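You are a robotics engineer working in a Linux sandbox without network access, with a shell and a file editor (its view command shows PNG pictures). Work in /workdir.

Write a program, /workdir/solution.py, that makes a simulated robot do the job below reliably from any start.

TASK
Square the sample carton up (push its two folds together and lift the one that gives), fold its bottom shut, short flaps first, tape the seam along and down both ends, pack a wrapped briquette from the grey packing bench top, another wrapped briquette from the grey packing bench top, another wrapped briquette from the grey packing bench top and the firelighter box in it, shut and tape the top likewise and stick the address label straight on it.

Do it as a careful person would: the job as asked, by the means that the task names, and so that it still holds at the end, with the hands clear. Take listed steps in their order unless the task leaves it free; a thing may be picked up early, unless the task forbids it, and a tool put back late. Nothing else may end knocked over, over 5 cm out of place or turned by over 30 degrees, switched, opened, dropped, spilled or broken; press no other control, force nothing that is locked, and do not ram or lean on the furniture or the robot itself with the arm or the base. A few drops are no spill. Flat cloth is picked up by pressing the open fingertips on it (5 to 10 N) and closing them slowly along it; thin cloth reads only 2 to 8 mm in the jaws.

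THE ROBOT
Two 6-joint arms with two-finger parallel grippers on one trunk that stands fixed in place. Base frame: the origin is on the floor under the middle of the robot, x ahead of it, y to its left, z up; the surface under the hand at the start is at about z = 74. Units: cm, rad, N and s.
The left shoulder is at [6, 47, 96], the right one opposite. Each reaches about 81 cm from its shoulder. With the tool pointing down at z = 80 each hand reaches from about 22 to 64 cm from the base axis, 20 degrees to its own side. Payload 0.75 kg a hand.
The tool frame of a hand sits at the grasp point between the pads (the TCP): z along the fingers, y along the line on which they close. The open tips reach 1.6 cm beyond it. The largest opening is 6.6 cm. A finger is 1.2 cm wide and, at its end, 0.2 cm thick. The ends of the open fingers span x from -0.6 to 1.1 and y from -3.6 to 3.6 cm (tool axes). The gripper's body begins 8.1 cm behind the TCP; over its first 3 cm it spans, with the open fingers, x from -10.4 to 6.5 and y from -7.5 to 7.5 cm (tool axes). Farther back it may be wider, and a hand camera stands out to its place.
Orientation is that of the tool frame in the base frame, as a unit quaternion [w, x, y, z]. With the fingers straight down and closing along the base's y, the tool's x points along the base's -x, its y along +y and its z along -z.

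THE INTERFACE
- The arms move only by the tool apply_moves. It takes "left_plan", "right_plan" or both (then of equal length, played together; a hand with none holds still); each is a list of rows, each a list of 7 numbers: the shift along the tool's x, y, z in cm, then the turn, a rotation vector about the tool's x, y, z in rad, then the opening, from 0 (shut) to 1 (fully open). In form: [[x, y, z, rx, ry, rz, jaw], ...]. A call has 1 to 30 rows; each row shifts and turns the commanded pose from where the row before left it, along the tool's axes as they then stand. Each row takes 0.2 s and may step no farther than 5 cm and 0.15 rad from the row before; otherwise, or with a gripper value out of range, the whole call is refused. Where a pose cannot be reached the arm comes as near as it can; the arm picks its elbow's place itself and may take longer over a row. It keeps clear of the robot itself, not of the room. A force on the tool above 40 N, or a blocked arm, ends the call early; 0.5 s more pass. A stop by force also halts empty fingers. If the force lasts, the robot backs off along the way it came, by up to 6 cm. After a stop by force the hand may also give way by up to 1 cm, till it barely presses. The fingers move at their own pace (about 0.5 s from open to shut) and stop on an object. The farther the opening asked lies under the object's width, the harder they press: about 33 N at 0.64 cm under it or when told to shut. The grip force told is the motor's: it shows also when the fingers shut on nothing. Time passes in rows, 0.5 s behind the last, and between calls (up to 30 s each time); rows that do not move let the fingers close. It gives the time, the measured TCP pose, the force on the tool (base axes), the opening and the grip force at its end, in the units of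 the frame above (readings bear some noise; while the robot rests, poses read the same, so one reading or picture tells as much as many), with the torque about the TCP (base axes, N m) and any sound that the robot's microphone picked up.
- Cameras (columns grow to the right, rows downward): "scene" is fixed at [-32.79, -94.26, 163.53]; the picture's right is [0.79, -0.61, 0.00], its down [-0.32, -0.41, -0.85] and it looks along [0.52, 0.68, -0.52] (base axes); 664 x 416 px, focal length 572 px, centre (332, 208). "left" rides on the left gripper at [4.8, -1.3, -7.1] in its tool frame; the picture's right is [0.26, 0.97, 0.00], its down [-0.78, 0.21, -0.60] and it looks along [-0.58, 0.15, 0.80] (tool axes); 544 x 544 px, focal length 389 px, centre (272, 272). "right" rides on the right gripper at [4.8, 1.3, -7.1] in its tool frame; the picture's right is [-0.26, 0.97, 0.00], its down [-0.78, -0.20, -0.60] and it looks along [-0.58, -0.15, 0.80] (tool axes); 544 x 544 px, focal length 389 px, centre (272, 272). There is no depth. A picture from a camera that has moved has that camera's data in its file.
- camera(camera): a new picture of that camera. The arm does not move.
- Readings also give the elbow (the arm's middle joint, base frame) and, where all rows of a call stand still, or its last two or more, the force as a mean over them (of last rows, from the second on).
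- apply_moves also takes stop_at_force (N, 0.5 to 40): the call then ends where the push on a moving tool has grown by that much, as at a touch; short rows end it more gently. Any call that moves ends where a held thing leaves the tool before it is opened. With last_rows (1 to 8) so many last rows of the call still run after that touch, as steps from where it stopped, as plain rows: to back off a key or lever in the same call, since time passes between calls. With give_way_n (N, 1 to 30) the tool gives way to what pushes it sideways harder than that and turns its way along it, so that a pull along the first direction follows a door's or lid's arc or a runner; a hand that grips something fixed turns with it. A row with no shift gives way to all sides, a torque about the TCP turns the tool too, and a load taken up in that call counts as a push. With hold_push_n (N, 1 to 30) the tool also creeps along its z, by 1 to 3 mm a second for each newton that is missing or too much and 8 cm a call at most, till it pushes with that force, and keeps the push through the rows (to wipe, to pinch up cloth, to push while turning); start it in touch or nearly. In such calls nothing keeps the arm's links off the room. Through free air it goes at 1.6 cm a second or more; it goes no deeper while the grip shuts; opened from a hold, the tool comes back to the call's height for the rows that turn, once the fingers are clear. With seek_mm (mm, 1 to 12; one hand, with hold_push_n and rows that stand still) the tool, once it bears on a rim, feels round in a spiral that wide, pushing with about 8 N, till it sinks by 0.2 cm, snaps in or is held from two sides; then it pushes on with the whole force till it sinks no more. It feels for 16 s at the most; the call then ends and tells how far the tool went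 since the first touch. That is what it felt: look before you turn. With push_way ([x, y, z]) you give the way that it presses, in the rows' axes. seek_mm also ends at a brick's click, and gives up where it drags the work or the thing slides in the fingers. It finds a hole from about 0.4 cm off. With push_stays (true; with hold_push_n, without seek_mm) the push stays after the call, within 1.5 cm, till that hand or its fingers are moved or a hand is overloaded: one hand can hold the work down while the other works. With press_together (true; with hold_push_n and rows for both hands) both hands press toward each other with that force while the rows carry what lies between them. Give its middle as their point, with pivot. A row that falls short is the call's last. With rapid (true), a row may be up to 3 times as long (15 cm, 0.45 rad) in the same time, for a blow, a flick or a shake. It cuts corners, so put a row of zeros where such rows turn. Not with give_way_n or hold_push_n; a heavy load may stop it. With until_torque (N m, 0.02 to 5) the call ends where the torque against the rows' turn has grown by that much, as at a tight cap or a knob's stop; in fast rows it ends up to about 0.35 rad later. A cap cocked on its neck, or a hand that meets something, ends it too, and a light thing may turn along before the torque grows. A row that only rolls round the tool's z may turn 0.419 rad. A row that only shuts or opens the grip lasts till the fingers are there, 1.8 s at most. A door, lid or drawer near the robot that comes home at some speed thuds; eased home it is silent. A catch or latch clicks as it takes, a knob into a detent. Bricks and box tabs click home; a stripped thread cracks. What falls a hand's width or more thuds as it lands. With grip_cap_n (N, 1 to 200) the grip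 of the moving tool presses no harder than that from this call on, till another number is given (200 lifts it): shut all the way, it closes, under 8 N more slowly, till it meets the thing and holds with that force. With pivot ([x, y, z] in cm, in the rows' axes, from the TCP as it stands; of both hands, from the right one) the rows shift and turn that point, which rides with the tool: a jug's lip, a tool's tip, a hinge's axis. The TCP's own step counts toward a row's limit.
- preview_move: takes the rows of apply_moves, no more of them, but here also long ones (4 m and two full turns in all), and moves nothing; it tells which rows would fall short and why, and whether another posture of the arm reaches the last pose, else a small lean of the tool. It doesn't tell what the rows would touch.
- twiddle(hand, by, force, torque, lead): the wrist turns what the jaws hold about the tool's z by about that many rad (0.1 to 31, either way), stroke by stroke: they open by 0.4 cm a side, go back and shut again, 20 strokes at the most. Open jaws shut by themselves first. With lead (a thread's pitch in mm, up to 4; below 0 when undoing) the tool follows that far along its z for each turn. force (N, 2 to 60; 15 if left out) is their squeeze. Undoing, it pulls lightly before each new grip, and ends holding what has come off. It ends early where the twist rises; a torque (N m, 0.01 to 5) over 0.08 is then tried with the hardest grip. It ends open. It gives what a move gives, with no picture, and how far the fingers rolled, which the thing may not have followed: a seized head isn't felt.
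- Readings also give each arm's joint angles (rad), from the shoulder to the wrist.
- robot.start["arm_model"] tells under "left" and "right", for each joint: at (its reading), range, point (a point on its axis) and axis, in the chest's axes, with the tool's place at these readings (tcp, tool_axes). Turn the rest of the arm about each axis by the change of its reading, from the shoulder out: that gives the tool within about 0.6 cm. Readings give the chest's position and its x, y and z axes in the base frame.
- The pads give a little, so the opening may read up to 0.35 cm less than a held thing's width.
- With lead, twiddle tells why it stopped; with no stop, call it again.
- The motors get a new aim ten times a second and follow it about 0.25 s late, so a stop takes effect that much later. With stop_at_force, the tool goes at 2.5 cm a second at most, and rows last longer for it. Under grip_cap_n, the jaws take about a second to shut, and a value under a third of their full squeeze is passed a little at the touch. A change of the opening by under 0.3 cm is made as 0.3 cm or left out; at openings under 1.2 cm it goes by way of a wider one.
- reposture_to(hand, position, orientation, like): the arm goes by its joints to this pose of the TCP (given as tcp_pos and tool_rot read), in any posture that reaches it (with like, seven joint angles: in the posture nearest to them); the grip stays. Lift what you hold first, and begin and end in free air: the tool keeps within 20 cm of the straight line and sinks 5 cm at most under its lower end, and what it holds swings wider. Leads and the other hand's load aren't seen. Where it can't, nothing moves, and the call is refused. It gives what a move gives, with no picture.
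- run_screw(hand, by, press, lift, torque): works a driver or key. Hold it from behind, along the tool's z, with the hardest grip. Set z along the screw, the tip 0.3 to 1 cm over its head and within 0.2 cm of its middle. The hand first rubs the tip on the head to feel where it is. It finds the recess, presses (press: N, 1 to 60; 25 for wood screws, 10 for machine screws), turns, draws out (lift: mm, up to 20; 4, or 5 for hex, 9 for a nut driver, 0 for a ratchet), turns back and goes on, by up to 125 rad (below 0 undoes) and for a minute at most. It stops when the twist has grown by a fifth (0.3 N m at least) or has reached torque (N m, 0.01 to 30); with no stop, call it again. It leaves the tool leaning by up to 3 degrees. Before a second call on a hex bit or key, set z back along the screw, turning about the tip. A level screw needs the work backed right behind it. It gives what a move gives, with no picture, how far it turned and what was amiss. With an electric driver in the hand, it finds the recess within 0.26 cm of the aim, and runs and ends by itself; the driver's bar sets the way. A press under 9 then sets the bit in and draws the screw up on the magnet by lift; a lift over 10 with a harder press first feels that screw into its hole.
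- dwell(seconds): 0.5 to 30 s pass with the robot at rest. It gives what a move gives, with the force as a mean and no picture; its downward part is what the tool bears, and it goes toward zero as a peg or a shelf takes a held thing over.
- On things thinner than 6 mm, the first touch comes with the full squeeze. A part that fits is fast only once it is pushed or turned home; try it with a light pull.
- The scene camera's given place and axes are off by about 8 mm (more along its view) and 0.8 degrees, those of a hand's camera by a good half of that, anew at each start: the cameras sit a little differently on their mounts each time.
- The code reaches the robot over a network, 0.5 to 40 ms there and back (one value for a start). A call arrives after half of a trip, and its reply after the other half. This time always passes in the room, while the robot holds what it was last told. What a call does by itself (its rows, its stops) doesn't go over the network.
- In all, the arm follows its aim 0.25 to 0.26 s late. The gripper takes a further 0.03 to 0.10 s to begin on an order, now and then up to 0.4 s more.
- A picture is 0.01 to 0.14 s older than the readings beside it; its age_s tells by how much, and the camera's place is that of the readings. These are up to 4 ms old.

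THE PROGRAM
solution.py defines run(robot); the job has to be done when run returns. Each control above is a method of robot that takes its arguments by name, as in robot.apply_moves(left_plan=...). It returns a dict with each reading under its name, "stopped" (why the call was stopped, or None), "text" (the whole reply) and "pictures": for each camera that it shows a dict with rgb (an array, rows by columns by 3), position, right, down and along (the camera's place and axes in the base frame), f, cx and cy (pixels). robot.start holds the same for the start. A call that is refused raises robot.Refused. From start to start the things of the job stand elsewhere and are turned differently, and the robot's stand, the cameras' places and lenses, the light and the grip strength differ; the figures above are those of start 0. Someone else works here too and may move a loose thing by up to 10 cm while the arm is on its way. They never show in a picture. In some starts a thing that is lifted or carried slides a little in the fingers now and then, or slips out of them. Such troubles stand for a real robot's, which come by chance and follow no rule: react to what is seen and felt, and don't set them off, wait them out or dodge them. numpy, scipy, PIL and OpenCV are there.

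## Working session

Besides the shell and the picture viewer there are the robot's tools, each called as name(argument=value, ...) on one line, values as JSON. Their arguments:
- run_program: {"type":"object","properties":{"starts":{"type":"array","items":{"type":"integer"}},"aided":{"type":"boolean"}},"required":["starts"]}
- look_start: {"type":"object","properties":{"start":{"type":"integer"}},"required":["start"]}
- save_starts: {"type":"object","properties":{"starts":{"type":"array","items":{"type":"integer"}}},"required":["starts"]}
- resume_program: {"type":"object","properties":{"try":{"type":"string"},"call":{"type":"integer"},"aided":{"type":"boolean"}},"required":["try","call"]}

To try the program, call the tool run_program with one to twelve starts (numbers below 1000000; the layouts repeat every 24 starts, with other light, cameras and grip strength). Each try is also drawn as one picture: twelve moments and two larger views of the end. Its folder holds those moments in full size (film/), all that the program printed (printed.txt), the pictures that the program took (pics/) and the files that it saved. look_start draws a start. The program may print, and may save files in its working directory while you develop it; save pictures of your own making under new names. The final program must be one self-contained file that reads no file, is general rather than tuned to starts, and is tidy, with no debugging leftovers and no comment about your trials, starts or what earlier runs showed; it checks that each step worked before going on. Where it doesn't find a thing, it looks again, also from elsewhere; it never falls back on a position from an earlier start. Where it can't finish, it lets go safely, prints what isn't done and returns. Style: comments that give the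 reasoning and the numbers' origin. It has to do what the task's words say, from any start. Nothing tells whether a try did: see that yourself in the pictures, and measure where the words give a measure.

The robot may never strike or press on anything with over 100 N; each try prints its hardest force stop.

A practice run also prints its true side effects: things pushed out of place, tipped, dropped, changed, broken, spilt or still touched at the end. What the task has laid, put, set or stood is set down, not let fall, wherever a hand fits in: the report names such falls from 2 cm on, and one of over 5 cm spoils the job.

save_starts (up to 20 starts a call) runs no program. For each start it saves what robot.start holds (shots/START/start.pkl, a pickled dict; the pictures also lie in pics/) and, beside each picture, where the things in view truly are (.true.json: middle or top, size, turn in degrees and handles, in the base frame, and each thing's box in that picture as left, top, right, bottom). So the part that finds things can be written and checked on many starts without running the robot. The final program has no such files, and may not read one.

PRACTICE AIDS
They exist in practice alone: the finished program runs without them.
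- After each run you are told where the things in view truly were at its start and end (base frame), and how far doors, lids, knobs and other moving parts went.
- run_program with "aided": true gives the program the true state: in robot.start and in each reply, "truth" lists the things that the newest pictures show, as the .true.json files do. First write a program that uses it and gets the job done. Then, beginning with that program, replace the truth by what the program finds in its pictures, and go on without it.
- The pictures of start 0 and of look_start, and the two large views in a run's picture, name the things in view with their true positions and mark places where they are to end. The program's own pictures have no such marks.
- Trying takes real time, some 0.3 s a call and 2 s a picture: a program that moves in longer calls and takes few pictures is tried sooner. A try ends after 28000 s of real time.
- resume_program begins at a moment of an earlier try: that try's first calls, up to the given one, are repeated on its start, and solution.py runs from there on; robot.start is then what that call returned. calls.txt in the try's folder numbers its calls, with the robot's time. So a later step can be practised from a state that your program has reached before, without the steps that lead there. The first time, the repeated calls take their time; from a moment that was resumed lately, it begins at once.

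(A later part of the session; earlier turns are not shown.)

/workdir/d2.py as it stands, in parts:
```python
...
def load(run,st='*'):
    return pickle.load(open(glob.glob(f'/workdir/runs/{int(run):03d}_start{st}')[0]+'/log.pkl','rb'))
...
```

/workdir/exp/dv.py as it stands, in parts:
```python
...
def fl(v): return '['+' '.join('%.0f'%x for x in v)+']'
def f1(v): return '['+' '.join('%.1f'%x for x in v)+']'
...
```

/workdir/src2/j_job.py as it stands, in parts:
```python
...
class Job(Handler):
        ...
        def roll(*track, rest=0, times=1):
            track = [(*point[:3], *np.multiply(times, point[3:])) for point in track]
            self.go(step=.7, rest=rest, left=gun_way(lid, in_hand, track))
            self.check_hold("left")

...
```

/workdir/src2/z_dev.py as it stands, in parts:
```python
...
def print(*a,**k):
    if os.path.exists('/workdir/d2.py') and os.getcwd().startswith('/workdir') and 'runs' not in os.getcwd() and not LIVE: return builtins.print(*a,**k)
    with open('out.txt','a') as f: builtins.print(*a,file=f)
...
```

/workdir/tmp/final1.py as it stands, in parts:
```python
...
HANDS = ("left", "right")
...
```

```bash
cd /workdir && cat src2/z_dev.py exp/dv.py | head -200; cat lg.py; ls runs | tail -30; ls runs/105_start198
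```

```text
# ---- development hooks (never part of the final file)
import pickle, time, copy, itertools, functools
np.set_printoptions(precision=2, suppress=True, linewidth=170)
import builtins,os
def print(*a,**k):
    if os.path.exists('/workdir/d2.py') and os.getcwd().startswith('/workdir') and 'runs' not in os.getcwd() and not LIVE: return builtins.print(*a,**k)
    with open('out.txt','a') as f: builtins.print(*a,file=f)
LIVE=[];Arm.steepest=90
def plain(o):
    if isinstance(o,Pose): return ('Pose',o.p,o.R)
    if type(o).__name__ in globals() and hasattr(o,'__dict__') and type(o).__module__==Pose.__module__: return ('Obj',type(o).__name__,plain(o.__dict__))
    if isinstance(o,dict): return {k:plain(v) for k,v in o.items()}
    if isinstance(o,(list,tuple)): return type(o)(plain(v) for v in o)
    return copy.deepcopy(o)
def unplain(o):
    if isinstance(o,tuple) and len(o)==3 and isinstance(o[0],str):
        if o[0]=='Pose': return Pose(o[1],o[2])
        if o[0]=='Obj':
            x=object.__new__(globals()[o[1]]);x.__dict__.update(unplain(o[2]));return x
    if isinstance(o,dict): return {k:unplain(v) for k,v in o.items()}
    if isinstance(o,(list,tuple)): return type(o)(unplain(v) for v in o)
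    return o
class Spy:
    def __init__(s,robot):
        s._r=robot;s.start=robot.start;s.Refused=robot.Refused;s.n=0;s.log=[];s.pics=[];s.states={};s.job=None;s.truth={};s.verbose=True
        s.take(robot.start)
    def take(s,r):
        s.fresh={}
        for t in r.get('truth') or []: s.fresh.setdefault(t['name'].replace('sample carton ',''),t)
        s.truth.update(s.fresh)
    def __getattr__(s,name):
        def call(**kw):
            r=getattr(s._r,name)(**kw);s.n+=1;j=s.job
            s.states[s.n]=plain({k:v for k,v in j.__dict__.items() if k not in("roll_gun",'robot','reply','views','shots')})
            if name=='camera':
                pic=dict(r['pictures'][kw['camera']]);s.take(r)
                pic.update(cam=kw['camera'],n=s.n,truth=r.get('truth'),read={k:v for k,v in j.reply.items() if k not in('pictures','truth','text','arm_model')});s.pics.append(pic)
            else:
                s.log.append((s.n,name,{k:v for k,v in r.items() if k not in('pictures','truth','text')}))
                extra={k:v for k,v in r.items() if not k.startswith(('left_','right_','chest')) and k not in('t','text','truth','pictures','stopped') and 'allow' not in k and 'stop' not in k}
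                for h in HANDS:
                    if h+'_plan' in kw and (s.verbose or r['stopped'] or extra):
                        a=j.arms[h];m=a.tool(np.delete(r[h+'_joint angles'],2));c=a.tool()
                        print(f'#{s.n} {h[0]}',c.p.round(1),'d',(m.p-c.p).round(1),'r%.1f'%np.degrees(norm(rotvec(m.R.T@c.R))),'F',np.round(r[h+'_ft_force']),'g',r[h+'_finger_gap'],(r['stopped'] or '')[:90],extra or '')
                if name=='reposture_to' and s.n>2: print(f'#{s.n} reposture',kw['hand'],np.array(j.reply[kw['hand']+'_joint angles'])-kw['like'])
            return r
        return call
def angles(j,*cams):
    s=j.robot;T={}
    for c in cams: s.camera(camera=c);T.update(s.fresh)
    if not cams: T=s.fresh
    s.last=T
    d={''.join(w[0] for w in k.split()[:2]):t['now'] for k,t in T.items() if 'now' in t}
    w=d.pop('bw',None);w=None if w is None else round(180-w,1);w=d.pop('lw',w);w=d.pop('rw',w)
    print('   #%d wall'%s.n,w,' '.join(f'{k}={v:.0f}' for k,v in sorted(d.items(),key=lambda kv:kv[0][::-1])),*[(t.get('centre',t.get('top')),t.get('yaw'),t.get('tilt')) for k,t in T.items() if k in('sample carton',)])
STATE=None
def run(robot):
    LIVE.append(1);spy=Spy(robot);j=spy.job=globals().get('Job',Mover)(spy)
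    try:
        if STATE:
            spy.n=STATE[0];j.__dict__.update(unplain(STATE[1]))
            if 'left_tcp_pos' not in j.reply: j.reply=spy.dwell(seconds=.5)
        main(j)
    except BaseException:
        import traceback;print(traceback.format_exc());raise
    finally: pickle.dump(dict(log=spy.log,pics=spy.pics,states=spy.states),open('log.pkl','wb'))
def usecal(j,st=18):
    C={18:(([.12,.1,-.3,.07,.72,2.3],[.14,.03,-.18]),([.39,.06,.18,-1.08,-.07,1.4],[.13,-.1,-.18]))}[st]
    for h,c in zip(HANDS,C): j.arms[h].offset=np.radians(c[0]);j.arms[h].shift=vec(*c[1])
NAMES=('front','left','back','right')
def truecarton(T,old=None):
    sk=[T[k]['now'] if k!='back wall' else 180-T[k]['now'] for k in('left wall','right wall','back wall') if k in T]
    C=Carton(Pose(),np.mean(sk) if sk else old.skew if old else 90);A=[];B=[];DA=[];DB=[]
    for i,k in enumerate(NAMES):
        f=C.wall(i)[0];w=T.get(k+' wall' if i else 'sample carton')
        if w: A.append(f.p-.15*f.y);B.append(w['centre'])
        if w and i: DA.append(-Z);DB.append(w['axis'])
        for e,n in((BOTTOM,'bottom'),(TOP,'top')):
            t=T.get(f'{k} {n} flap');C.flaps[e][i]=t['now'] if t else np.nan
            if t: g=C.flap(e,i);A+=[g.p-.15*f.y,g.p-.15*f.y+3.8*g.z];B+=[t['pivot'],t['centre']];DA.append(-g.x);DB.append(t['axis'])
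    A=np.array(A);B=np.array(B,float)
    R=Rotation.align_vectors(np.vstack([B-B.mean(0),5*np.array(DB)]),np.vstack([A-A.mean(0),5*np.array(DA)]))[0].as_matrix()
    C.pose=Pose(B.mean(0)-R@A.mean(0),R);return C
def why(j,ways,touch=(),ignore=(),poke=()):
    rows=interpolate({h:j.aims(h,w) for h,w in ways.items()},2.5,.2);H={};out='';paths=j.rate(ways,99)[1]
    for h,(P,R,g,_) in rows.items():
        Q=paths[h];low=JOINT_LOW.copy();low[2]=ELBOW_OFFSET+.3;m=np.minimum(Q-low,JOINT_HIGH-Q);k=np.unravel_index(m.argmin(),m.shape)
        out+=f' {h[0]}/{len(Q)}:'+(f' joint{k[1]} r{k[0]} {20*m.min():.1f};' if m.min()<.05 else '')+(f' wrist {wrist_room(Q):.1f};' if wrist_room(Q)<1 else '');c,r=H[h]=j.hull(h,Q,g)
        for n,b in j.world.items():
            if n in ignore: continue
            d=box_distance(c,b)-r
            if n=='robot': d[:,:ARM]-=1.7
            if n in touch: d[:,:FINGERS]=99;d[:,FINGERS+len(BODY)+9:]=99
            if n in poke: d[:,[0,len(FINGER)]]=99
            k=np.unravel_index(d.argmin(),d.shape)
            if d.min()<1: out+=f' {n} r{k[0]} s{k[1]} {d.min():.1f};'
    if len(H)==2:
        (c,r),(c2,r2)=H['left'],H['right'];d=norm(c[:,:,None]-c2[:,None])-r[:,None]-r2-1;k=np.unravel_index(d.argmin(),d.shape)
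        if d.min()<1: out+=f' apart {[int(v) for v in k]} {d.min():.1f}'
    return out
ALLWHY=0
def reason(e):
    tb=e.__traceback__;o=' <'
    while tb:
        f=tb.tb_frame;o+=f' {f.f_code.co_name}';L=f.f_locals
        if f.f_code.co_name=='go' and 'Q' in L and 'cannot reach' in str(e):
            Q=L['Q'];low=JOINT_LOW.copy();low[2]=ELBOW_OFFSET+.1;m=np.minimum(Q-low,JOINT_HIGH-Q);k=np.unravel_index(m.argmin(),m.shape);o+=f' joint{k[1]}={Q[k]:.2f} r{k[0]}/{len(Q)}'
        if f.f_code.co_name=='roll': o+=str(L['track'][-1])
        tb=tb.tb_next
    return o+'>'
def fl(v): return '['+' '.join('%.0f'%x for x in v)+']'
def f1(v): return '['+' '.join('%.1f'%x for x in v)+']'
class Job(Job):
    k=0;loud=1
    def shoot(s,hand):
        v=super().shoot(hand);s.robot.acc={**s.robot.__dict__.get('acc',{}),**s.robot.fresh};return v
    def choose(s,what,options,make,*a,**kw):
        options=list(options);kinds={k:v for k,v in kw.items() if k in('touch','poke','ignore')};quiet=what=='look' or GOODS[0] in kw.get('ignore',())
        try: o=super().choose(what,options,make,*a,**kw)
        except Trouble:
            if ALLWHY and what!='look':
                for o in options[:ALLWHY]: print('     ',[x for x in o if not isinstance(x,Aim)],why(s,make(*o),**kinds))
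            if not quiet and options: o=max(options,key=lambda o:s.rate(make(*o),**kinds)[0]);print('  NO ROOM',what,[x for x in o if not isinstance(x,Aim)],why(s,make(*o),**kinds))
            raise
        r=0 if quiet else s.rate(make(*o),**kinds)[0]
        if not quiet and (s.loud>1 or s.loud and r<-.3): print('  ',what,[x for x in o if not isinstance(x,Aim)],'%.1f'%r,why(s,make(*o),**kinds))
        return o
    def attempt(s,what,step,*a):
        def wrapped(*a):
            try: return step(*a)
            except (Trouble,s.robot.Refused) as e: print('  !!',f'#{s.robot.n}',reason(e));raise
        return super().attempt(what,wrapped,*a)
    def see_carton(s):
        s.robot.acc={}
        try: return super().see_carton()
        finally:
            C=s.carton;t=''
            if any('flap' in k for k in s.robot.acc):
                T=truecarton(s.robot.acc,C);t='err '+f1([*(C.pose.p-T.pose.p),bearing(C.pose.x)-bearing(T.pose.x)])+' true %.0f '%T.skew+fl(T.flaps[C.up or 1])+(' TILT %.2f'%T.pose.z[2] if .02<abs(T.pose.z[2])<.999 else '')
            if s.loud: print(f'  #{s.robot.n} carton',f1([*C.pose.p[:2],bearing(C.pose.x)]),'%.0f'%C.skew,fl(C.flaps[C.up or 1]),'sh %.2f'%LAST[0],t)
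    def see(s,name,hand):
        super().see(name,hand);P=s.things[name];key={'tape gun':'red tape gun','label':'address label'}.get(name,name if 'box' in name else 'wrapped briquette')
        T=[t for t in (s.robot.pics[-1]['truth'] or []) if t['name']==key] if s.robot.pics else [];e=''
        if T: t=min(T,key=lambda t:norm(P.p-t['centre']));e='err '+f1([*(P.p-t.get('handles',[t['centre']])[0])[:2],(bearing(P.x)-t['yaw']+45)%90-45])
        if s.loud: print(f'  #{s.robot.n} {name}',f1([*P.p[:2],bearing(P.x)]),e)
    def stuck_label(s):
        r=super().stuck_label()
        if r: q=s.carton.lid.inv()@r;print(f'  #{s.robot.n} LABEL',f1([*q.p[:2],(bearing(q.x)+90)%180-90]))
        return r
LAST=[0]
_fc=fit_carton
def fit_carton(v,g):
    r=_fc(v,g);k=id(v[-1]);LAST[:]=[max(r[1],LAST[0]) if LAST[-1] is v[-1] else r[1],v[-1]];return r
_fg=fit_held_gun
def fit_held_gun(v,t,g):
    r=_fg(v,t,g);N=GUN_HOLD.pose.inv();r and print('   in hand',f1(r@GUN_ROLLER-N@GUN_ROLLER),f1(np.degrees(rotvec(r.R@N.R.T))));return r
UPTO=99;VERB=()
def main(j):
    S=j.steps()
    while j.k<min(len(S),UPTO):
        s=j.robot;s.verbose=j.k in VERB;s.states[s.n]=plain({k:v for k,v in j.__dict__.items() if k not in('robot','reply')})
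        if j.loud: print(f'== {j.k} {S[j.k][0]} @{s.n} t={j.reply["t"]}')
        if not j.attempt(*S[j.k]): print('GAVE UP');break
        j.k+=1
    if j.gun_home and UPTO>50: j.attempt('gun',j.return_gun)
    j.attempt('finish',j.finish)
    print('END',j.robot.n,j.reply['t'])
def trace(j,lid,tag=''):
    s=j.robot;s.camera(camera='scene');T=s.fresh;o=f'#{s.n} {tag}'
    t=T.get('red tape gun')
    if t and 'left' in j.held:
        W=j.where('left');a,b=W.inv()@t['handles'][0],W.inv()@t['centre'];N=GUN_HOLD.pose.inv()
        R=Rotation.align_vectors([b-a],[N.R@vec(9.34,1.7,0)])[0].as_matrix();G=lid.inv()@W@Pose(a,R@N.R)
        o+=' roller '+f1(G@GUN_ROLLER-1.15*Z)+' tilt %.0f'%np.degrees(np.arctan2(-G.x[0],-G.x[2]))+' inh '+f1(np.degrees(rotvec(R)))
    if any('flap' in k for k in T):
        C=truecarton(T,j.carton);o+=' C '+f1([*(lid.inv()@C.lid.p),bearing(C.pose.x)-bearing(lid.x)])+fl(C.flaps[C.up or 1])
    print(o,'F',fl(np.array(j.reply['left_ft_force'])@lid.R),'g%.2f'%j.opening('left'),j.heard)
def traced(cls):
    class T(cls):
        def go(s,step=2.,turn=.1,rest=0,**w):
            if s.k in TRACE and list(w)==['left'] and 'left' in s.held and s.arms['right'].push.any() and isinstance(w['left'],list):
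                heard='';lid=s.carton.lid
                for a in w['left']:
                    super().go(step,turn,rest,left=[a]);heard+=s.heard;G=lid.inv()@a.pose@s.held['left'][1].pose.inv()
                    trace(s,lid,f1((G@GUN_ROLLER-1.15*Z)[::2])+fl((a.push[:3]@lid.R)[::2]))
                s.heard=heard
            else: super().go(step,turn,rest,**w)
    return T
TRACE=();Job=traced(Job)
exec(open('/workdir/d2.py').read())
a=sys.argv[1].split(':');L=load(a[0],a[1] if len(a)>1 else '*');lo,hi=map(int,sys.argv[2].split('-'));hs=sys.argv[3] if len(sys.argv)>3 else 'lr'
for n,name,r in L['log']:
    if lo<=n<=hi:
        S=unplain(L['states'][n]);F=S['carton'].lid if len(sys.argv)<5 else Pose();o=f'#{n} {name[:3]}'
        for h in HANDS:
            if h[0] in hs:
                A=S['arms'][h];m=A.tool(np.delete(r[h+'_joint angles'],2));c=A.tool()
                o+=f" | {h[0]} {f1(F.inv()@(c@BALL))} d{f1((m@BALL-c@BALL)@F.R)} P{fl(A.push[:3]@F.R)} F{fl(np.array(r[h+'_ft_force'])@F.R)} g{r[h+'_finger_gap']:.1f}"
        print(o,r.get('heard',''),(r['stopped'] or '')[:80])
099_start190
099_start191
100_start171
101_start171
102_start171
103_start171
104_start192
104_start193
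104_start194
104_start195
104_start196
104_start197
104_start198
104_start199
104_start200
104_start201
104_start202
104_start203
105_start192
105_start198
105_start201
105_start204
105_start205
105_start206
105_start207
105_start208
105_start209
105_start210
105_start211
105_start213
calls.txt
film
film.png
log.pkl
out.txt
pics
printed.txt
solution.py
```

```bash
cd /workdir && cat src2/f_find.py | sed -n 120,276p
```

```text
    def refine(self, views, p, degrees):
        def pose(numbers):
            return flat(numbers, numbers[2], self.z) @ self.tilt

        views = sorted(views, key=lambda view: not view.sees(p) or norm(view.pose.p - p) / 999)[:4]
        numbers, share, _ = fit(views, lambda n: [pose(n) @ solid for solid in self.solids],
                                self.colour, vec(p[0], p[1], degrees), vec(1, 1, 8), (12, 8, 5, 4))
        return pose(numbers), share

    def likeliest(self, views, allowed):
        """The best match: its merit (2 at most), the place where the search had it, its pose."""
        layers = [(from_above(views, colour, z), pattern) for colour, z, pattern in self.marks]
        matches = []
        for bearings in np.array_split(self.bearings, 2):  # the search may have it end for end
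            score, p, degrees = search(layers, bearings, allowed)
            pose, share = self.refine(views, p + self.z * Z, degrees)
            matches.append((score + share * (score > .36 and share > .25), p, pose))
        return max(matches, key=lambda match: match[0])

    def find(self, views, allowed):
        for _ in range(4):
            merit, p, pose = self.likeliest(views, allowed)
            if merit > .8:
                return pose
            allowed = allowed & (norm(MAP - p) > 4)
        return None


def brick(low, high):
    return corners_of(block(Pose(), low, high))


BRIQUETTE = Kind(
    z=BENCH + 1.9, bearings=range(0, 180, 10), colour="solid", width=3.64,
    marks=[("card", 76.4, patch(4.6, 1.6, 1.5)), ("solid", 76, patch(6, 1.9, 1.5))],
    solids=[np.vstack([r * RING[:, ::-1] + u * X
                       for u, r in ((-5.9, 1.4), (-4.7, 1.9), (4.7, 1.9), (5.9, 1.4))])],
    boxes=[((-6, -1.9, -1.9), (6, 1.9, 1.9))],
    spheres=[(u, 0, 0, 1.9) for u in np.linspace(-4.1, 4.1, 4)])
# The box has a dark stripe down one side of its top, which looks like shade; the rest is fitted.
FIRELIGHTERS = Kind(
    z=BENCH + 1.5, bearings=range(0, 360, 10), colour="orange", width=4.92,
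    marks=[("orange", 77, patch(4.5, 1.7, 1.5, (0, .8))), ("printed", 77, patch(4.5, 2.5, 2))],
    solids=[vec(*[(u, v, w) for u in (-4.5, 4.5)
                  for v, w in ((-.95, 1.5), (2.5, 1.5), (2.5, -1.5), (.6, -1.5))])],
    boxes=[((-4.5, -2.5, -1.5), (4.5, 2.5, 1.5))],
    spheres=[(u, v, 0, 1.5) for u in (-3, -1, 1, 3) for v in (-1, 1)])
# The gun lies on its side: x runs from the handle's middle to the head, y toward the tape roll.
TAPE_GUN = Kind(
    z=BENCH + 2.9, bearings=range(-180, 180, 6), colour="red", width=2.16,
    marks=[("red", 78, patch(6.3, 1.1, 1.5, (.3, 0))),
           ("red", 79.3, patch(0, 0, 1.5, (13.2, 2.5), 3.75))],
    solids=[brick((-5.75, -.95, -1.55), (7, .95, 1.55)), 3.63 * RING + vec(12.95, 2.7, 2.4)],
    boxes=[((-6, -1.2, -2), (8, 1.2, 2)), ((7.8, -3, -2.9), (18.6, 7.8, 2.9)),
           ((17, -4.9, -2.9), (24.3, 2, 2.6))],
    spheres=[*[(u, 0, 0, 2.3) for u in (-4, -1, 2)],
             *[(13.3 + 2.6 * u, 2.4 + 2.6 * v, 0, 3.6) for u, v, _ in RING[::3]],
             *[(u, v, w, 1.4) for u, v in ((23, -3.6), (21, -1.5), (19.5, -3))
               for w in (-1.6, 1.6)]])
GUN_ROLL = np.vstack([5.5 * RING + vec(12.95, 2.7, w) for w in (-2.4, 2.4)])
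GUN_SOLIDS = [np.vstack([GUN_ROLL] + [1.15 * RING + vec(23.1, -3.7, w) for w in (-2.4, 2.4)]),
              TAPE_GUN.solids[0]]  # the tape from the roll to the roller, and the handle


def resting(gun):
    """A pose of the gun, raised or lowered till it touches the bench."""
    return gun + (BENCH - (gun @ np.vstack(GUN_SOLIDS + [(13, 2, -2.9)]))[:, 2].min()) * Z


def fallen_gun(roll, pitch):
    """The gun as it may lie after a fall: on either side, or on edge with its handle's end down."""
    tilt = Pose(R=about(Y, -pitch) @ about(X, roll))
    z, tape = resting(tilt).p[2], tilt @ GUN_ROLL
    half = .45 * np.ptp(tape, 0)[:2]
    marks = [("red", z + 1, patch(6, 1.3, 1.5)),
             ("warm", z + tape[:, 2].mean() + 2, patch(*half, 2, tape.mean(0)))]
    return Kind(z, marks, range(-180, 180, 6), GUN_SOLIDS, "warm", tilt=tilt)


FALLEN_GUNS = [fallen_gun(0, 0), fallen_gun(90, 7), fallen_gun(180, 0), fallen_gun(-90, 22)]
# The label lies on its dark feeder, and its -x end stands out over the feeder's front.
LABEL = Kind(
    z=BENCH + 7.5, bearings=range(-85, 86, 6), colour="light",
    marks=[("light", 81.5, patch(5.7, 3.8, 2))],
    solids=[brick((-5.7, -3.8, -.02), (5.7, 3.8, 0))],
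    boxes=[((-3.5, -6, -7.5), (8.5, 6, 0)), ((-5.7, -3.8, -.3), (0, 3.8, .1))],
    spheres=[(u, v, w, 2) for u, w in ((-1.5, -1.5), (3, -4.5)) for v in (-2, 2)])
STUCK_LABEL = Kind(
    z=BENCH + 2 * LID, bearings=range(0, 180, 6), colour="pale",
    marks=[("pale", BENCH + 2 * LID, patch(5.7, 3.8, 1))], solids=LABEL.solids)
GOODS = ["first briquette", "second briquette", "third briquette", "firelighter box"]
KINDS = {"tape gun": TAPE_GUN, "label": LABEL, GOODS[3]: FIRELIGHTERS,
         **dict.fromkeys(GOODS[:3], BRIQUETTE)}


def fit_held_gun(view, tool, in_hand):
    """The gun's pose in the tool frame, from the outline of its tape roll, roller and handle.

    Between the pads it can slide and turn in their plane, and twist a little. Gives None if it has
    turned too far.
    """
    def pose(numbers):
        x, z, turn, twist = numbers
        return Pose((x, 0, z), about(Z, twist) @ about(Y, turn)) @ in_hand

    numbers, share, _ = fit([view], lambda n: [tool @ pose(n) @ solid for solid in GUN_SOLIDS],
                            "warm", np.zeros(4), vec(.7, .5, 6, 3), (40, 24, 16, 10, 6, 4))
    return pose(numbers) if share > .35 and abs(numbers[2]) < 8 else None


def taped(views, lid):
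    """Whether tape lies over the whole seam, and from its ends at least 3.5 cm down the walls.

    Its gloss can wash out its colour, so it is only asked to differ from the card beside it.
    """
    faces = [(Z, np.outer(np.linspace(-10, 10, 20), X))]
    faces += [(side * X, side * (LENGTH / 2 + BOARD) * X - np.outer(np.linspace(1.2, 3.5, 6), Z))
              for side in (-1, 1)]
    across = vec(-.9, -.3, .3, .9, -6, -5, 5, 6)[:, None, None] * Y
    for normal, line in faces:
        points, found = lid @ (line + across), np.zeros(len(line), bool)
        for view in views:
            warmth, free = view.sample("warmth", view.project(points))
            if unit(view.pose.p - points[0, 0]) @ lid.R @ normal > .15 and free[4:].any():
                card = np.median(warmth[4:][free[4:]])
                found |= free[:4].all(0) & (abs(warmth[:4].mean(0) - card) > .12)
        if found.mean() < .8:
            return False
    return True


def away_from(boxes, distance, z=BENCH + 1):
    """The cells of the map that are at least so far from the boxes."""
    return box_distance(MAP + z * Z, boxes) > distance


def find_room(views):
    """The bench's front edge, the map's cells where things may lie, and the fixed things."""
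    # A wooden bench with other work adjoins on the right, and a wall 119 cm to the left of that.
    wood = np.median(from_above(views, "warm", BENCH, 1)[36:90], axis=0)
    joint = max(range(20, 130), key=lambda k: 2 * wood[k - 8:k].sum() - wood[k:k + 30].sum())
    right = MAP[0, joint, 1]
    along = MAP[0, :, 1] - right
    light = from_above(views, "light", BENCH, 0)
    rise = np.roll(light, -2, axis=0) - np.roll(light, 2, axis=0)
    edge = np.median(rise[20:52, abs(along - 50) < 50], axis=1)  # the floor before it is dark
    front = MAP[20 + edge.argmax(), 0, 0] + .5 if edge.max() > .3 else 18.0
    # The leaflet is 42 cm wide and leans back by 28 degrees from a bright, straight foot.
    _, p, degrees = search([(ramp(rise, .1, .3), patch(.8, 21, 2))], range(-16, 17, 2),
                           (abs(MAP[..., 0] - front - 41) < 14) & (abs(along - 65) < 35))
    foot = flat(p, degrees)
    usable = (abs(along - 60) < 58) & away_from([block(foot, (0, -30, 0), (50, 30, 9))], 1.5)
    return front, usable, {
        "leaflet": [block(foot @ Pose(R=about(Y, 28)), (0, -22, 0), (16, 22, 30.5))],
        "room": [block(Pose(), (0, -150, 0), (150, right - 2, 90)),
                 block(Pose(), (-50, right + 118, 0), (150, 150, 250)),
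                 block(Pose(), (front + 59, -150, 0), (150, 150, 250))]}
```

```bash
cd /workdir && cat > tmp/gs.py <<'E'
exec(open('/workdir/d2.py').read())
import glob
for run in sys.argv[1:]:
  for d in sorted(glob.glob(f'/workdir/runs/{run}_start*')):
    st=d.split('start')[1]
    try: L=load(run,st)
    except Exception as e: continue
    out=[];held=False;seg=''
    for n,name,r in L['log']:
        S=L['states'][n];h=S.get('held',{}).get('left')
        g=h and h[0]=='tape gun'
        if g:
            if not held: seg=f"  #{n} k{S.get('k',0)} F{r['left_gripper_force']:.0f}";last=None
            gap=round(r['left_finger_gap'],2)
            if last is None or abs(gap-last)>.045: seg+=f' {gap:.2f}';last=gap
            if r['stopped']: seg+=f" STOP#{n}({r['stopped'][28:52]})"
            sw=S.get('gun_swings')
        elif held: out.append(seg+(' sw' if sw else ''))
        held=g
    if held: out.append(seg)
    print(run,st);print('\n'.join(out))
E
./py tmp/gs.py 105
```

```text
105 192
  #256 k5 F34 2.18 0.00 STOP#289(): the held thing left t)
  #313 k6 F33 2.18 0.00 STOP#314(: the held thing left th)
  #337 k6 F33 2.18 0.00 STOP#371(): the held thing left t)
105 198
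  #231 k5 F28 2.17 2.23 2.48 2.17 2.30 2.35 2.17
  #624 k14 F28 2.17 2.23 2.17 2.25 2.50 2.17 2.30 2.35 2.17 0.00 STOP#687(): the held thing left t)
105 201
  #256 k5 F28 2.16 2.21 2.16 2.21 2.16 2.21 2.16
  #627 k14 F28 2.19 2.24 2.19 2.30 2.35 2.40 2.19
105 204
  #233 k5 F34 2.16 2.21 2.16
  #638 k14 F34 2.16 2.21 2.16 2.21 2.16 2.23 2.28 2.35 2.16
105 205
  #222 k5 F33 2.21
  #611 k14 F33 2.17 2.24 2.17
105 206
  #227 k5 F24 2.21 2.16 2.23 2.31 2.18 2.27 2.21 2.42 2.16 2.29 2.35 2.18 sw
  #677 k14 F24 2.21 2.16 2.23 2.31 2.18 2.25 2.52 2.16 2.31 2.18 sw
105 207
  #233 k5 F33 2.17 2.23 2.17
  #595 k14 F33 2.17 2.22 2.17 2.22 2.17
105 208
  #232 k5 F25 2.16 2.23 2.28 2.33 2.18 2.26 2.16 2.21 2.28 2.16 sw
  #603 k14 F25 2.16 2.26 2.33 2.28 2.21 2.33 2.18 2.47 2.16 2.35 2.42 2.18 sw
105 209
  #89 k1 F31 2.17
  #253 k3 F31 2.17 0.00 STOP#255(): the held thing left t)
  #275 k3 F31 2.17
105 210
  #219 k5 F33 2.17 0.00 STOP#282(: the held thing left th)
  #314 k6 F33 2.20
  #638 k14 F33 2.17 2.24 2.17
105 211
  #228 k5 F26 2.18 2.26 2.18 2.27 2.17 2.23 2.18 sw
  #662 k14 F26 2.17 0.00 STOP#673(: the held thing left th) sw
105 213
  #253 k5 F33 2.18 2.26 2.18
  #643 k14 F33 2.18 2.26 2.34 2.18
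```

View /workdir/runs/105_start198/film.png

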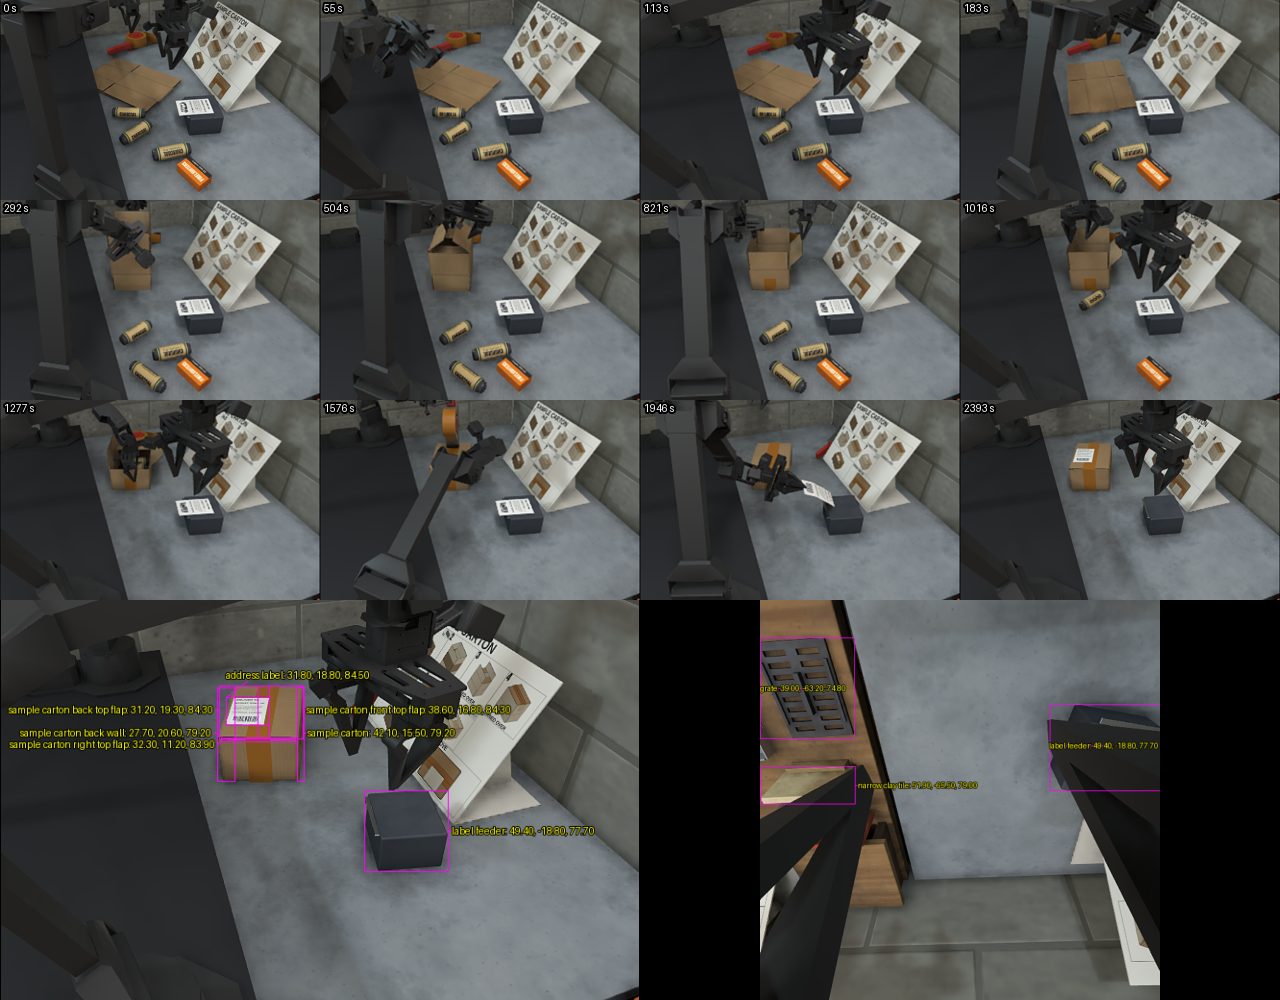

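```bash
cd /workdir && cat > tmp/gt.py <<'E'
exec(open('/workdir/d2.py').read())
run,st=sys.argv[1].split(':');L=load(run,st);last=None
for p in L['pics']:
    for t in p['truth'] or []:
        if t['name']=='red tape gun':
            s=str({k:v for k,v in t.items() if k in('centre','yaw','tilt','handles')})
            if s!=last: print(p['n'],p['cam'],s)
            last=s
E
for s in 198 211 192; do echo $s; ./py tmp/gt.py 105:$s | tail -12; done; cat runs/105_start198/printed.txt | tail
```

```text
198
6 left {'centre': [41.3, 45.1, 76.9], 'yaw': 21.0, 'tilt': 0, 'handles': [[33.2, 40.1, 76.9]]}
239 right {'centre': [39.2, 27.2, 114.2], 'yaw': -114.0, 'tilt': 89, 'handles': [[41.5, 32.6, 121.7]]}
259 right {'centre': [44.8, 42.1, 115.3], 'yaw': -113.0, 'tilt': 89, 'handles': [[47.7, 49.1, 121.2]]}
262 right {'centre': [44.8, 42.2, 115.4], 'yaw': -113.0, 'tilt': 89, 'handles': [[47.7, 49.1, 121.2]]}
268 right {'centre': [39.1, 27.5, 113.9], 'yaw': -117.0, 'tilt': 88, 'handles': [[41.3, 32.3, 121.9]]}
327 right {'centre': [42.0, 45.2, 76.9], 'yaw': 20.0, 'tilt': 0, 'handles': [[33.9, 40.3, 76.9]]}
631 right {'centre': [38.6, 27.8, 106.4], 'yaw': -112.0, 'tilt': 89, 'handles': [[40.7, 33.3, 113.8]]}
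651 right {'centre': [44.3, 43.0, 108.0], 'yaw': -110.0, 'tilt': 90, 'handles': [[46.9, 50.1, 113.9]]}
654 right {'centre': [44.3, 43.0, 108.1], 'yaw': -110.0, 'tilt': 90, 'handles': [[46.9, 50.1, 113.9]]}
660 right {'centre': [38.6, 28.1, 106.5], 'yaw': -112.0, 'tilt': 89, 'handles': [[40.4, 32.9, 114.5]]}
211
6 left {'centre': [44.7, 53.7, 76.9], 'yaw': -9.0, 'tilt': 0, 'handles': [[35.1, 53.4, 76.9]]}
236 right {'centre': [41.1, 29.2, 114.6], 'yaw': -112.0, 'tilt': 91, 'handles': [[43.3, 34.7, 122.0]]}
256 right {'centre': [47.6, 43.8, 115.8], 'yaw': -114.0, 'tilt': 90, 'handles': [[50.7, 50.7, 121.5]]}
259 right {'centre': [47.6, 43.8, 115.8], 'yaw': -114.0, 'tilt': 90, 'handles': [[50.7, 50.7, 121.6]]}
265 right {'centre': [40.8, 29.4, 114.2], 'yaw': -112.0, 'tilt': 91, 'handles': [[42.8, 34.1, 122.2]]}
297 left {'centre': [45.1, 53.2, 76.9], 'yaw': -9.0, 'tilt': 0, 'handles': [[35.6, 53.0, 76.9]]}
669 right {'centre': [40.7, 29.8, 107.2], 'yaw': -85.0, 'tilt': 103, 'handles': [[41.0, 36.0, 114.4]]}
714 left {'centre': [32.4, 48.4, 83.0], 'yaw': -6.0, 'tilt': 90, 'handles': [[22.9, 49.5, 83.3]]}
818 left {'centre': [32.4, 48.4, 83.0], 'yaw': -6.0, 'tilt': 90, 'handles': [[22.9, 49.4, 83.3]]}
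914 right {'centre': [32.4, 48.4, 83.0], 'yaw': -6.0, 'tilt': 90, 'handles': [[23.0, 49.4, 83.3]]}
1146 right {'centre': [32.5, 48.4, 83.0], 'yaw': -6.0, 'tilt': 90, 'handles': [[23.0, 49.4, 83.3]]}
192
6 left {'centre': [47.0, 72.0, 76.9], 'yaw': 21.0, 'tilt': 0, 'handles': [[38.9, 67.0, 76.9]]}
262 right {'centre': [40.2, 32.6, 114.4], 'yaw': -123.0, 'tilt': 89, 'handles': [[43.3, 37.6, 121.9]]}
283 right {'centre': [48.7, 45.6, 115.4], 'yaw': -121.0, 'tilt': 90, 'handles': [[52.8, 52.4, 120.7]]}
286 right {'centre': [48.7, 45.6, 115.5], 'yaw': -121.0, 'tilt': 90, 'handles': [[52.8, 52.4, 120.7]]}
295 right {'centre': [60.4, 64.4, 76.9], 'yaw': -78.0, 'tilt': 0, 'handles': [[56.8, 73.2, 76.9]]}
320 right {'centre': [58.0, 65.6, 76.9], 'yaw': -81.0, 'tilt': 0, 'handles': [[54.8, 74.6, 76.9]]}
344 right {'centre': [40.4, 32.6, 114.5], 'yaw': -122.0, 'tilt': 90, 'handles': [[43.4, 37.6, 122.0]]}
377 left {'centre': [62.0, 89.8, 76.7], 'yaw': -9.0, 'tilt': 176, 'handles': [[53.1, 92.9, 76.1]]}
```

```bash
cd /workdir && grep -l "left the tool" runs/*/calls.txt runs/*/out.txt runs/*/printed.txt 2>/dev/null | cut -d/ -f2 | sort -u | paste -sd' '; grep -h "left the tool" runs/105_start198/calls.txt | head -3; sed -n 685,689p runs/105_start198/calls.txt | cut -c1-300; for d in runs/0[89]*_start* runs/10[45]*; do cat $d/out.txt $d/printed.txt 2>/dev/null | grep -E "left the tool|turned in the fingers|not in the hand" | grep -v '^#' | cut -c1-70 | sed "s|^|${d:5} |"; done
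```

```text
056_start18 057_start18 078_start79 078_start81 078_start89 078_start93 081_start104 081_start116 091_start141 097_start153 097_start154 097_start165 099_start174 099_start181 099_start184 104_start192 105_start192 105_start198 105_start209 105_start210 105_start211
685 1608.3 s apply_moves
686 1615.6 s apply_moves
687 1618.5 s apply_moves
688 1619.2 s reposture_to
689 1619.9 s reposture_to
081_start104 Trying to put the tape gun back: stopped in row 16 (left hand): the he
081_start104 Trying to pack the firelighter box: stopped in row 7 (right hand): the
081_start116 Trying to pack the firelighter box: stopped in row 7 (right hand): the
088_start101 Trying to tack the bottom shut: the tape gun has turned in the fingers
088_start101 Trying to tack the bottom shut: the tape gun has turned in the fingers
088_start101 Trying to tack the bottom shut: the tape gun has turned in the fingers
089_start101 Trying to tack the bottom shut: the tape gun has turned in the fingers
091_start120 Trying to tack the bottom shut: the tape gun has turned in the fingers
091_start141 Trying to tack the bottom shut: the tape gun has turned in the fingers
091_start141 Trying to put the tape gun back: stopped in row 20 (left hand): the he
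094_start141 Trying to tape the top: the tape gun is not in the hand.
095_start120 the tape gun has turned in the fingers
097_start153 Trying to put the tape gun back: stopped in row 8 (left hand): the hel
097_start153 Trying to tack the top shut: stopped in row 8 (left hand): the held th
097_start154 Trying to put the tape gun back: stopped in row 1 (left hand): the hel
097_start165 Trying to put the tape gun back: stopped in row 24 (left hand): the he
099_start174 Trying to put the tape gun back: stopped in row 13 (left hand): the he
099_start181 Trying to tack the bottom shut: stopped in row 8 (left hand): the held
099_start181 Trying to pack the firelighter box: stopped in row 8 (left hand): the 
099_start181 Trying to tack the top shut: the tape gun has turned in the fingers.
099_start184 Trying to pack the firelighter box: stopped in row 8 (left hand): the 
099_start184 Trying to put the tape gun back: stopped in row 6 (left hand): the hel
099_start188 Trying to tack the bottom shut: the tape gun has turned in the fingers
104_start192 Trying to put the tape gun back: stopped in row 8 (left hand): the hel
104_start195 Trying to pack the firelighter box: the firelighter box is not in the 
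104_start203 Trying to pack the firelighter box: the firelighter box is not in the 
105_start192 Trying to tape the bottom: stopped in row 18 (left hand): the held thi
105_start192 Trying to tape the bottom: stopped in row 9 (left hand): the held thin
105_start192 Trying to put the tape gun back: stopped in row 18 (left hand): the he
105_start198 Trying to put the tape gun back: stopped in row 11 (left hand): the he
105_start209 Trying to gun: stopped in row 26 (left hand): the held thing left the 
105_start210 Trying to put the tape gun back: stopped in row 7 (left hand): the hel
105_start211 Trying to tack the top shut: the tape gun has turned in the fingers.
105_start211 Trying to tack the top shut: the tape gun is not in the hand.
```

```bash
cd /workdir && cat > tmp/gs2.py <<'E'
exec(open('/workdir/d2.py').read())
for a in sys.argv[1:]:
    run,st=a.split('_start')
    try: L=load(run,st)
    except Exception as e: print(a,'nolog');continue
    t0={}
    for k,(n,name,r) in enumerate(L['log']):
        H=L['states'][n].get('held',{})
        for h in HANDS:
            if h in H: t0.setdefault(h,r['t'])
            else: t0.pop(h,None)
        if r['stopped'] and 'left the tool' in r['stopped']:
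            h='left' if 'left hand' in r['stopped'] else 'right';p=L['log'][k-1][2]
            R=Rotation.from_quat(np.roll(r[h+'_tool_rot'],-1)).as_matrix()
            print(a,f'#{n}',H.get(h,['?'])[0],'held %.0fs'%(r['t']-t0.get(h,0)),r['stopped'][11:18],'F%.0f g%.2f'%(p[h+'_gripper_force'],p[h+'_finger_gap']),'at',fl(r[h+'_tcp_pos']),'down in tool',f1(-R[2]),'from',fl(p[h+'_tcp_pos']),r.get('heard',''))
E
./py tmp/gs2.py 078_start79 078_start81 078_start89 078_start93 081_start104 081_start116 091_start141 097_start153 097_start154 097_start165 099_start174 099_start181 099_start184 105_start192 105_start198 105_start209 105_start210 105_start211
```

```text
078_start79 #546 firelighter box held 2s row 7 ( F27 g4.92 at [40 -16 83] down in tool [-0.0 -0.0 1.0] from [40 -16 76] 
078_start79 #758 tape gun held 162s row 27  F27 g2.26 at [50 71 86] down in tool [-0.1 -0.1 1.0] from [49 52 111] 
078_start81 #710 firelighter box held 4s row 6 ( F32 g4.90 at [59 -11 89] down in tool [0.5 0.0 0.9] from [54 -12 82] 
078_start89 #246 tape gun held 3s row 4 ( F29 g2.17 at [39 57 87] down in tool [-0.2 0.2 1.0] from [36 56 85] 
078_start93 #828 tape gun held 100s row 5 ( F33 g2.16 at [50 68 81] down in tool [-0.0 0.0 1.0] from [50 68 85] 
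081_start104 #290 tape gun held 170s row 16  F33 g2.17 at [37 50 86] down in tool [-0.2 -0.0 1.0] from [51 51 110] thud
081_start104 #559 firelighter box held 2s row 7 ( F33 g4.90 at [38 -24 84] down in tool [-0.0 -0.0 1.0] from [38 -24 77] 
081_start116 #468 firelighter box held 4s row 7 ( F26 g4.91 at [58 -24 91] down in tool [0.3 0.2 0.9] from [49 -29 83] 
091_start141 #816 tape gun held 114s row 20  F20 g2.18 at [50 69 81] down in tool [-0.0 -0.5 0.9] from [49 71 92] 
097_start153 #312 tape gun held 160s row 8 ( F33 g2.17 at [46 60 126] down in tool [0.0 1.0 -0.2] from [44 54 117] thud
097_start153 #713 tape gun held 4s row 8 ( F33 g2.17 at [40 67 93] down in tool [-0.1 0.5 0.8] from [32 64 85] 
097_start154 #698 tape gun held 187s row 1 ( F0 g2.16 at [32 44 85] down in tool [-0.1 -0.0 1.0] from [32 44 85] 
097_start165 #319 tape gun held 162s row 24  F32 g2.19 at [51 68 86] down in tool [-0.1 0.1 1.0] from [47 48 117] thud
099_start174 #380 tape gun held 112s row 13  F23 g2.26 at [53 47 130] down in tool [1.0 -0.2 -0.1] from [45 47 118] thud
099_start181 #259 tape gun held 2s row 8 ( F31 g2.18 at [33 49 83] down in tool [-0.0 0.0 1.0] from [33 49 78] 
099_start181 #540 firelighter box held 3s row 8 ( F31 g4.91 at [30 0 82] down in tool [0.3 -0.0 0.9] from [32 -1 77] 
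099_start184 #501 firelighter box held 4s row 8 ( F33 g4.90 at [31 -5 100] down in tool [0.6 0.0 0.8] from [30 1 83] thud
099_start184 #701 tape gun held 168s row 6 ( F33 g2.17 at [41 60 88] down in tool [-0.1 0.2 1.0] from [46 62 95] 
105_start192 #289 tape gun held 73s row 18  F33 g2.18 at [53 74 99] down in tool [-0.4 0.7 0.6] from [48 48 116] thud
105_start192 #314 tape gun held 2s row 9 ( F33 g2.18 at [58 68 85] down in tool [-0.0 0.0 1.0] from [58 68 78] 
105_start192 #371 tape gun held 101s row 18  F33 g2.19 at [53 75 99] down in tool [-0.4 0.7 0.6] from [48 48 117] thud
105_start198 #687 tape gun held 171s row 11  F28 g2.17 at [49 42 97] down in tool [-0.5 -0.2 0.8] from [53 37 110] thud
105_start209 #255 tape gun held 8s row 26  F31 g2.17 at [42 53 92] down in tool [0.3 0.2 0.9] from [36 56 85] 
105_start210 #282 tape gun held 169s row 7 ( F34 g2.17 at [49 49 99] down in tool [-0.7 -0.4 0.6] from [51 45 102] thud
105_start211 #673 tape gun held 34s row 5 ( F26 g2.17 at [57 47 116] down in tool [-0.8 -0.5 0.3] from [57 51 115] thud
```

```bash
cd /workdir && for f in runs/*/solution.py; do echo "${f:5:3} $(grep -h '^GUN_HOLD' $f | tail -1 | cut -c1-150)"; done | awk '{k=$0; sub(/^[0-9]+ /,"",k); if(k!=p){print}; p=k}'; ls; sed -n 1,80p src2/b_arm.py
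```

```text
063 GUN_HOLD = Aim(Pose((6, 0, 1), lean(-X, -3)), 5.5)
build.py
calfit.py
calfit2.py
d2.py
dev.py
dry.py
dry0.py
ed.py
exp
fmap.py
fz.py
go
lg.py
m
mk.py
mont.py
pics
py
runs
servo.py
shots
show.py
sim.py
simall
solution.py
src
src2
src2_bak
src2_old
start0
tapes.py
tmp
tr
unf.py


# ----------------------------------------------------------------------------------------------
# One arm: kinematics, joint errors and a hull of spheres
# ----------------------------------------------------------------------------------------------

# Link lengths, the elbow's offset angle and the joint ranges are those of
# robot.start["arm_model"]. Its third joint is fixed, which leaves six.
UPPER_ARM, FOREARM, HAND, ELBOW_OFFSET = 30.585, 30.0, 19.97, 0.1959
JOINT_LOW = vec(-3.054, -1.815, 0.035, -3.054, -1.832, -3.054)
JOINT_HIGH = vec(3.054, 1.2217, 3.106, 3.054, 2.199, 3.054)
OPEN = 6.6  # widest opening of the jaws

# The servos stop short by a dead band and sag under the arm's weight. Both were fitted to the
# difference between commanded and read joint angles in free air, and are added to each command.
DEAD_BAND = np.radians([0.12, 0.53, 0.42, 0.18, 0.18, 0.15])
SAG_PER_NM = np.radians([0, 0.15, 0.13, 0.5, 0.3, 0])
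# Under a push they give way like springs (fitted to the torque readings). A hand presses with a
# chosen force, and stays in place, when its command lies that much beyond what it touches.
GIVE_PER_NM = np.radians([0.8, 0.2, 0.25, 0.9, 0.45, 5.0])

# Spheres (x, y, z, radius) round the gripper in the tool frame, measured in pictures that one
# hand took of the other. A finger's y counts outward from its pad.
FINGER = vec((.25, .1, 1.15, .5), (.2, .5, -.3, .9), (.9, 1.2, -2.3, 1), (-.8, 1.2, -2.3, 1),
             (1.8, 1.55, -4.5, 1.2), (-1.7, 1.55, -4.5, 1.2))
BODY = vec(*[(0, y, -8.4, 1.8) for y in (-6.2, -3.7, -1.2, 1.2, 3.7, 6.2)],  # rail
           *[(x, y, z, 1.9) for x, z in ((-10, -11), (-7.6, -11.9)) for y in (-.8, .8)],  # mount
           (-5, 0, -12, 1.6), (-1.2, 0, -11.3, 3), (0, 0, -15.5, 3.8), (0, 0, -20, 3.6))  # motors
TOOL_IN_WRIST = np.column_stack([-Z, Y, X])


def spin(axis, angles):
    """Rotations about a coordinate axis (0, 1 or 2), one for each angle."""
    i, j = (axis + 1) % 3, (axis + 2) % 3
    R = np.zeros((len(angles), 3, 3))
    R[:, axis, axis] = 1
    R[:, i, i] = R[:, j, j] = np.cos(angles)
    R[:, j, i] = np.sin(angles)
    R[:, i, j] = -R[:, j, i]
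    return R


class Arm:
    """Joint angles are always the motors' readings; poses are true ones, as far as calibrated."""

    def __init__(self, hand):
        self.hand = hand
        self.side = 1.0 if hand == "left" else -1.0
        self.sign = vec(-self.side, 1, 1, -self.side, 1, -self.side)  # the left arm is mirrored
        self.shoulder = vec(6, 47 * self.side, 96)
        self.offset = np.zeros(6)  # true joint angles less the readings
        self.shift = np.zeros(3)  # true place of the shoulder less the given one
        self.mount = self.camera = None  # the camera's given and true pose in the tool frame
        self.cast = np.zeros(2)  # how warm and how red the grey bench looks to that camera
        self.q = None  # where the arm was last sent
        self.gap = OPEN  # the opening last asked for
        self.load = np.zeros((0, 4))  # spheres round what the hand holds, in the tool frame
        self.steepest = 90  # how far down (degrees) the fingers may point as they carry that
        self.push = np.zeros(6)  # the force (N) and torque (N cm) it was last told to exert
        self.sent = None  # the pose the robot has as its command
        self.trend = np.zeros(6)  # each joint's last direction, for the dead band

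    def chain(self, Q, true=True):
        """TCP, tool axes, joint centres (shoulder, elbow, wrist) and joint axes for rows of Q."""
        a = (np.atleast_2d(Q) + self.offset * true) * self.sign
        shoulder = np.tile(self.shoulder + self.shift * true, (len(a), 1))
        waist = spin(2, a[:, 0])
        elbow = shoulder + UPPER_ARM * (waist @ spin(1, a[:, 1] + ELBOW_OFFSET))[:, :, 2]
        fore = waist @ spin(1, a[:, 1] + a[:, 2] - np.pi / 2) @ spin(0, a[:, 3])
        wrist = elbow + FOREARM * fore[:, :, 0]
        R = fore @ spin(1, a[:, 4]) @ spin(0, a[:, 5]) @ TOOL_IN_WRIST
        joint_axes = np.stack([waist[:, :, 2], waist[:, :, 1], waist[:, :, 1], fore[:, :, 0],
                               fore[:, :, 1], R[:, :, 2]], 1) * self.sign[:, None]
        return wrist + HAND * R[:, :, 2], R, (shoulder, elbow, wrist), joint_axes

    def tool(self, q=None, true=True):
        p, R = self.chain(self.q if q is None else q, true)[:2]
        return Pose(p[0], R[0])

    def sag(self, q, push=np.zeros(6)):
```

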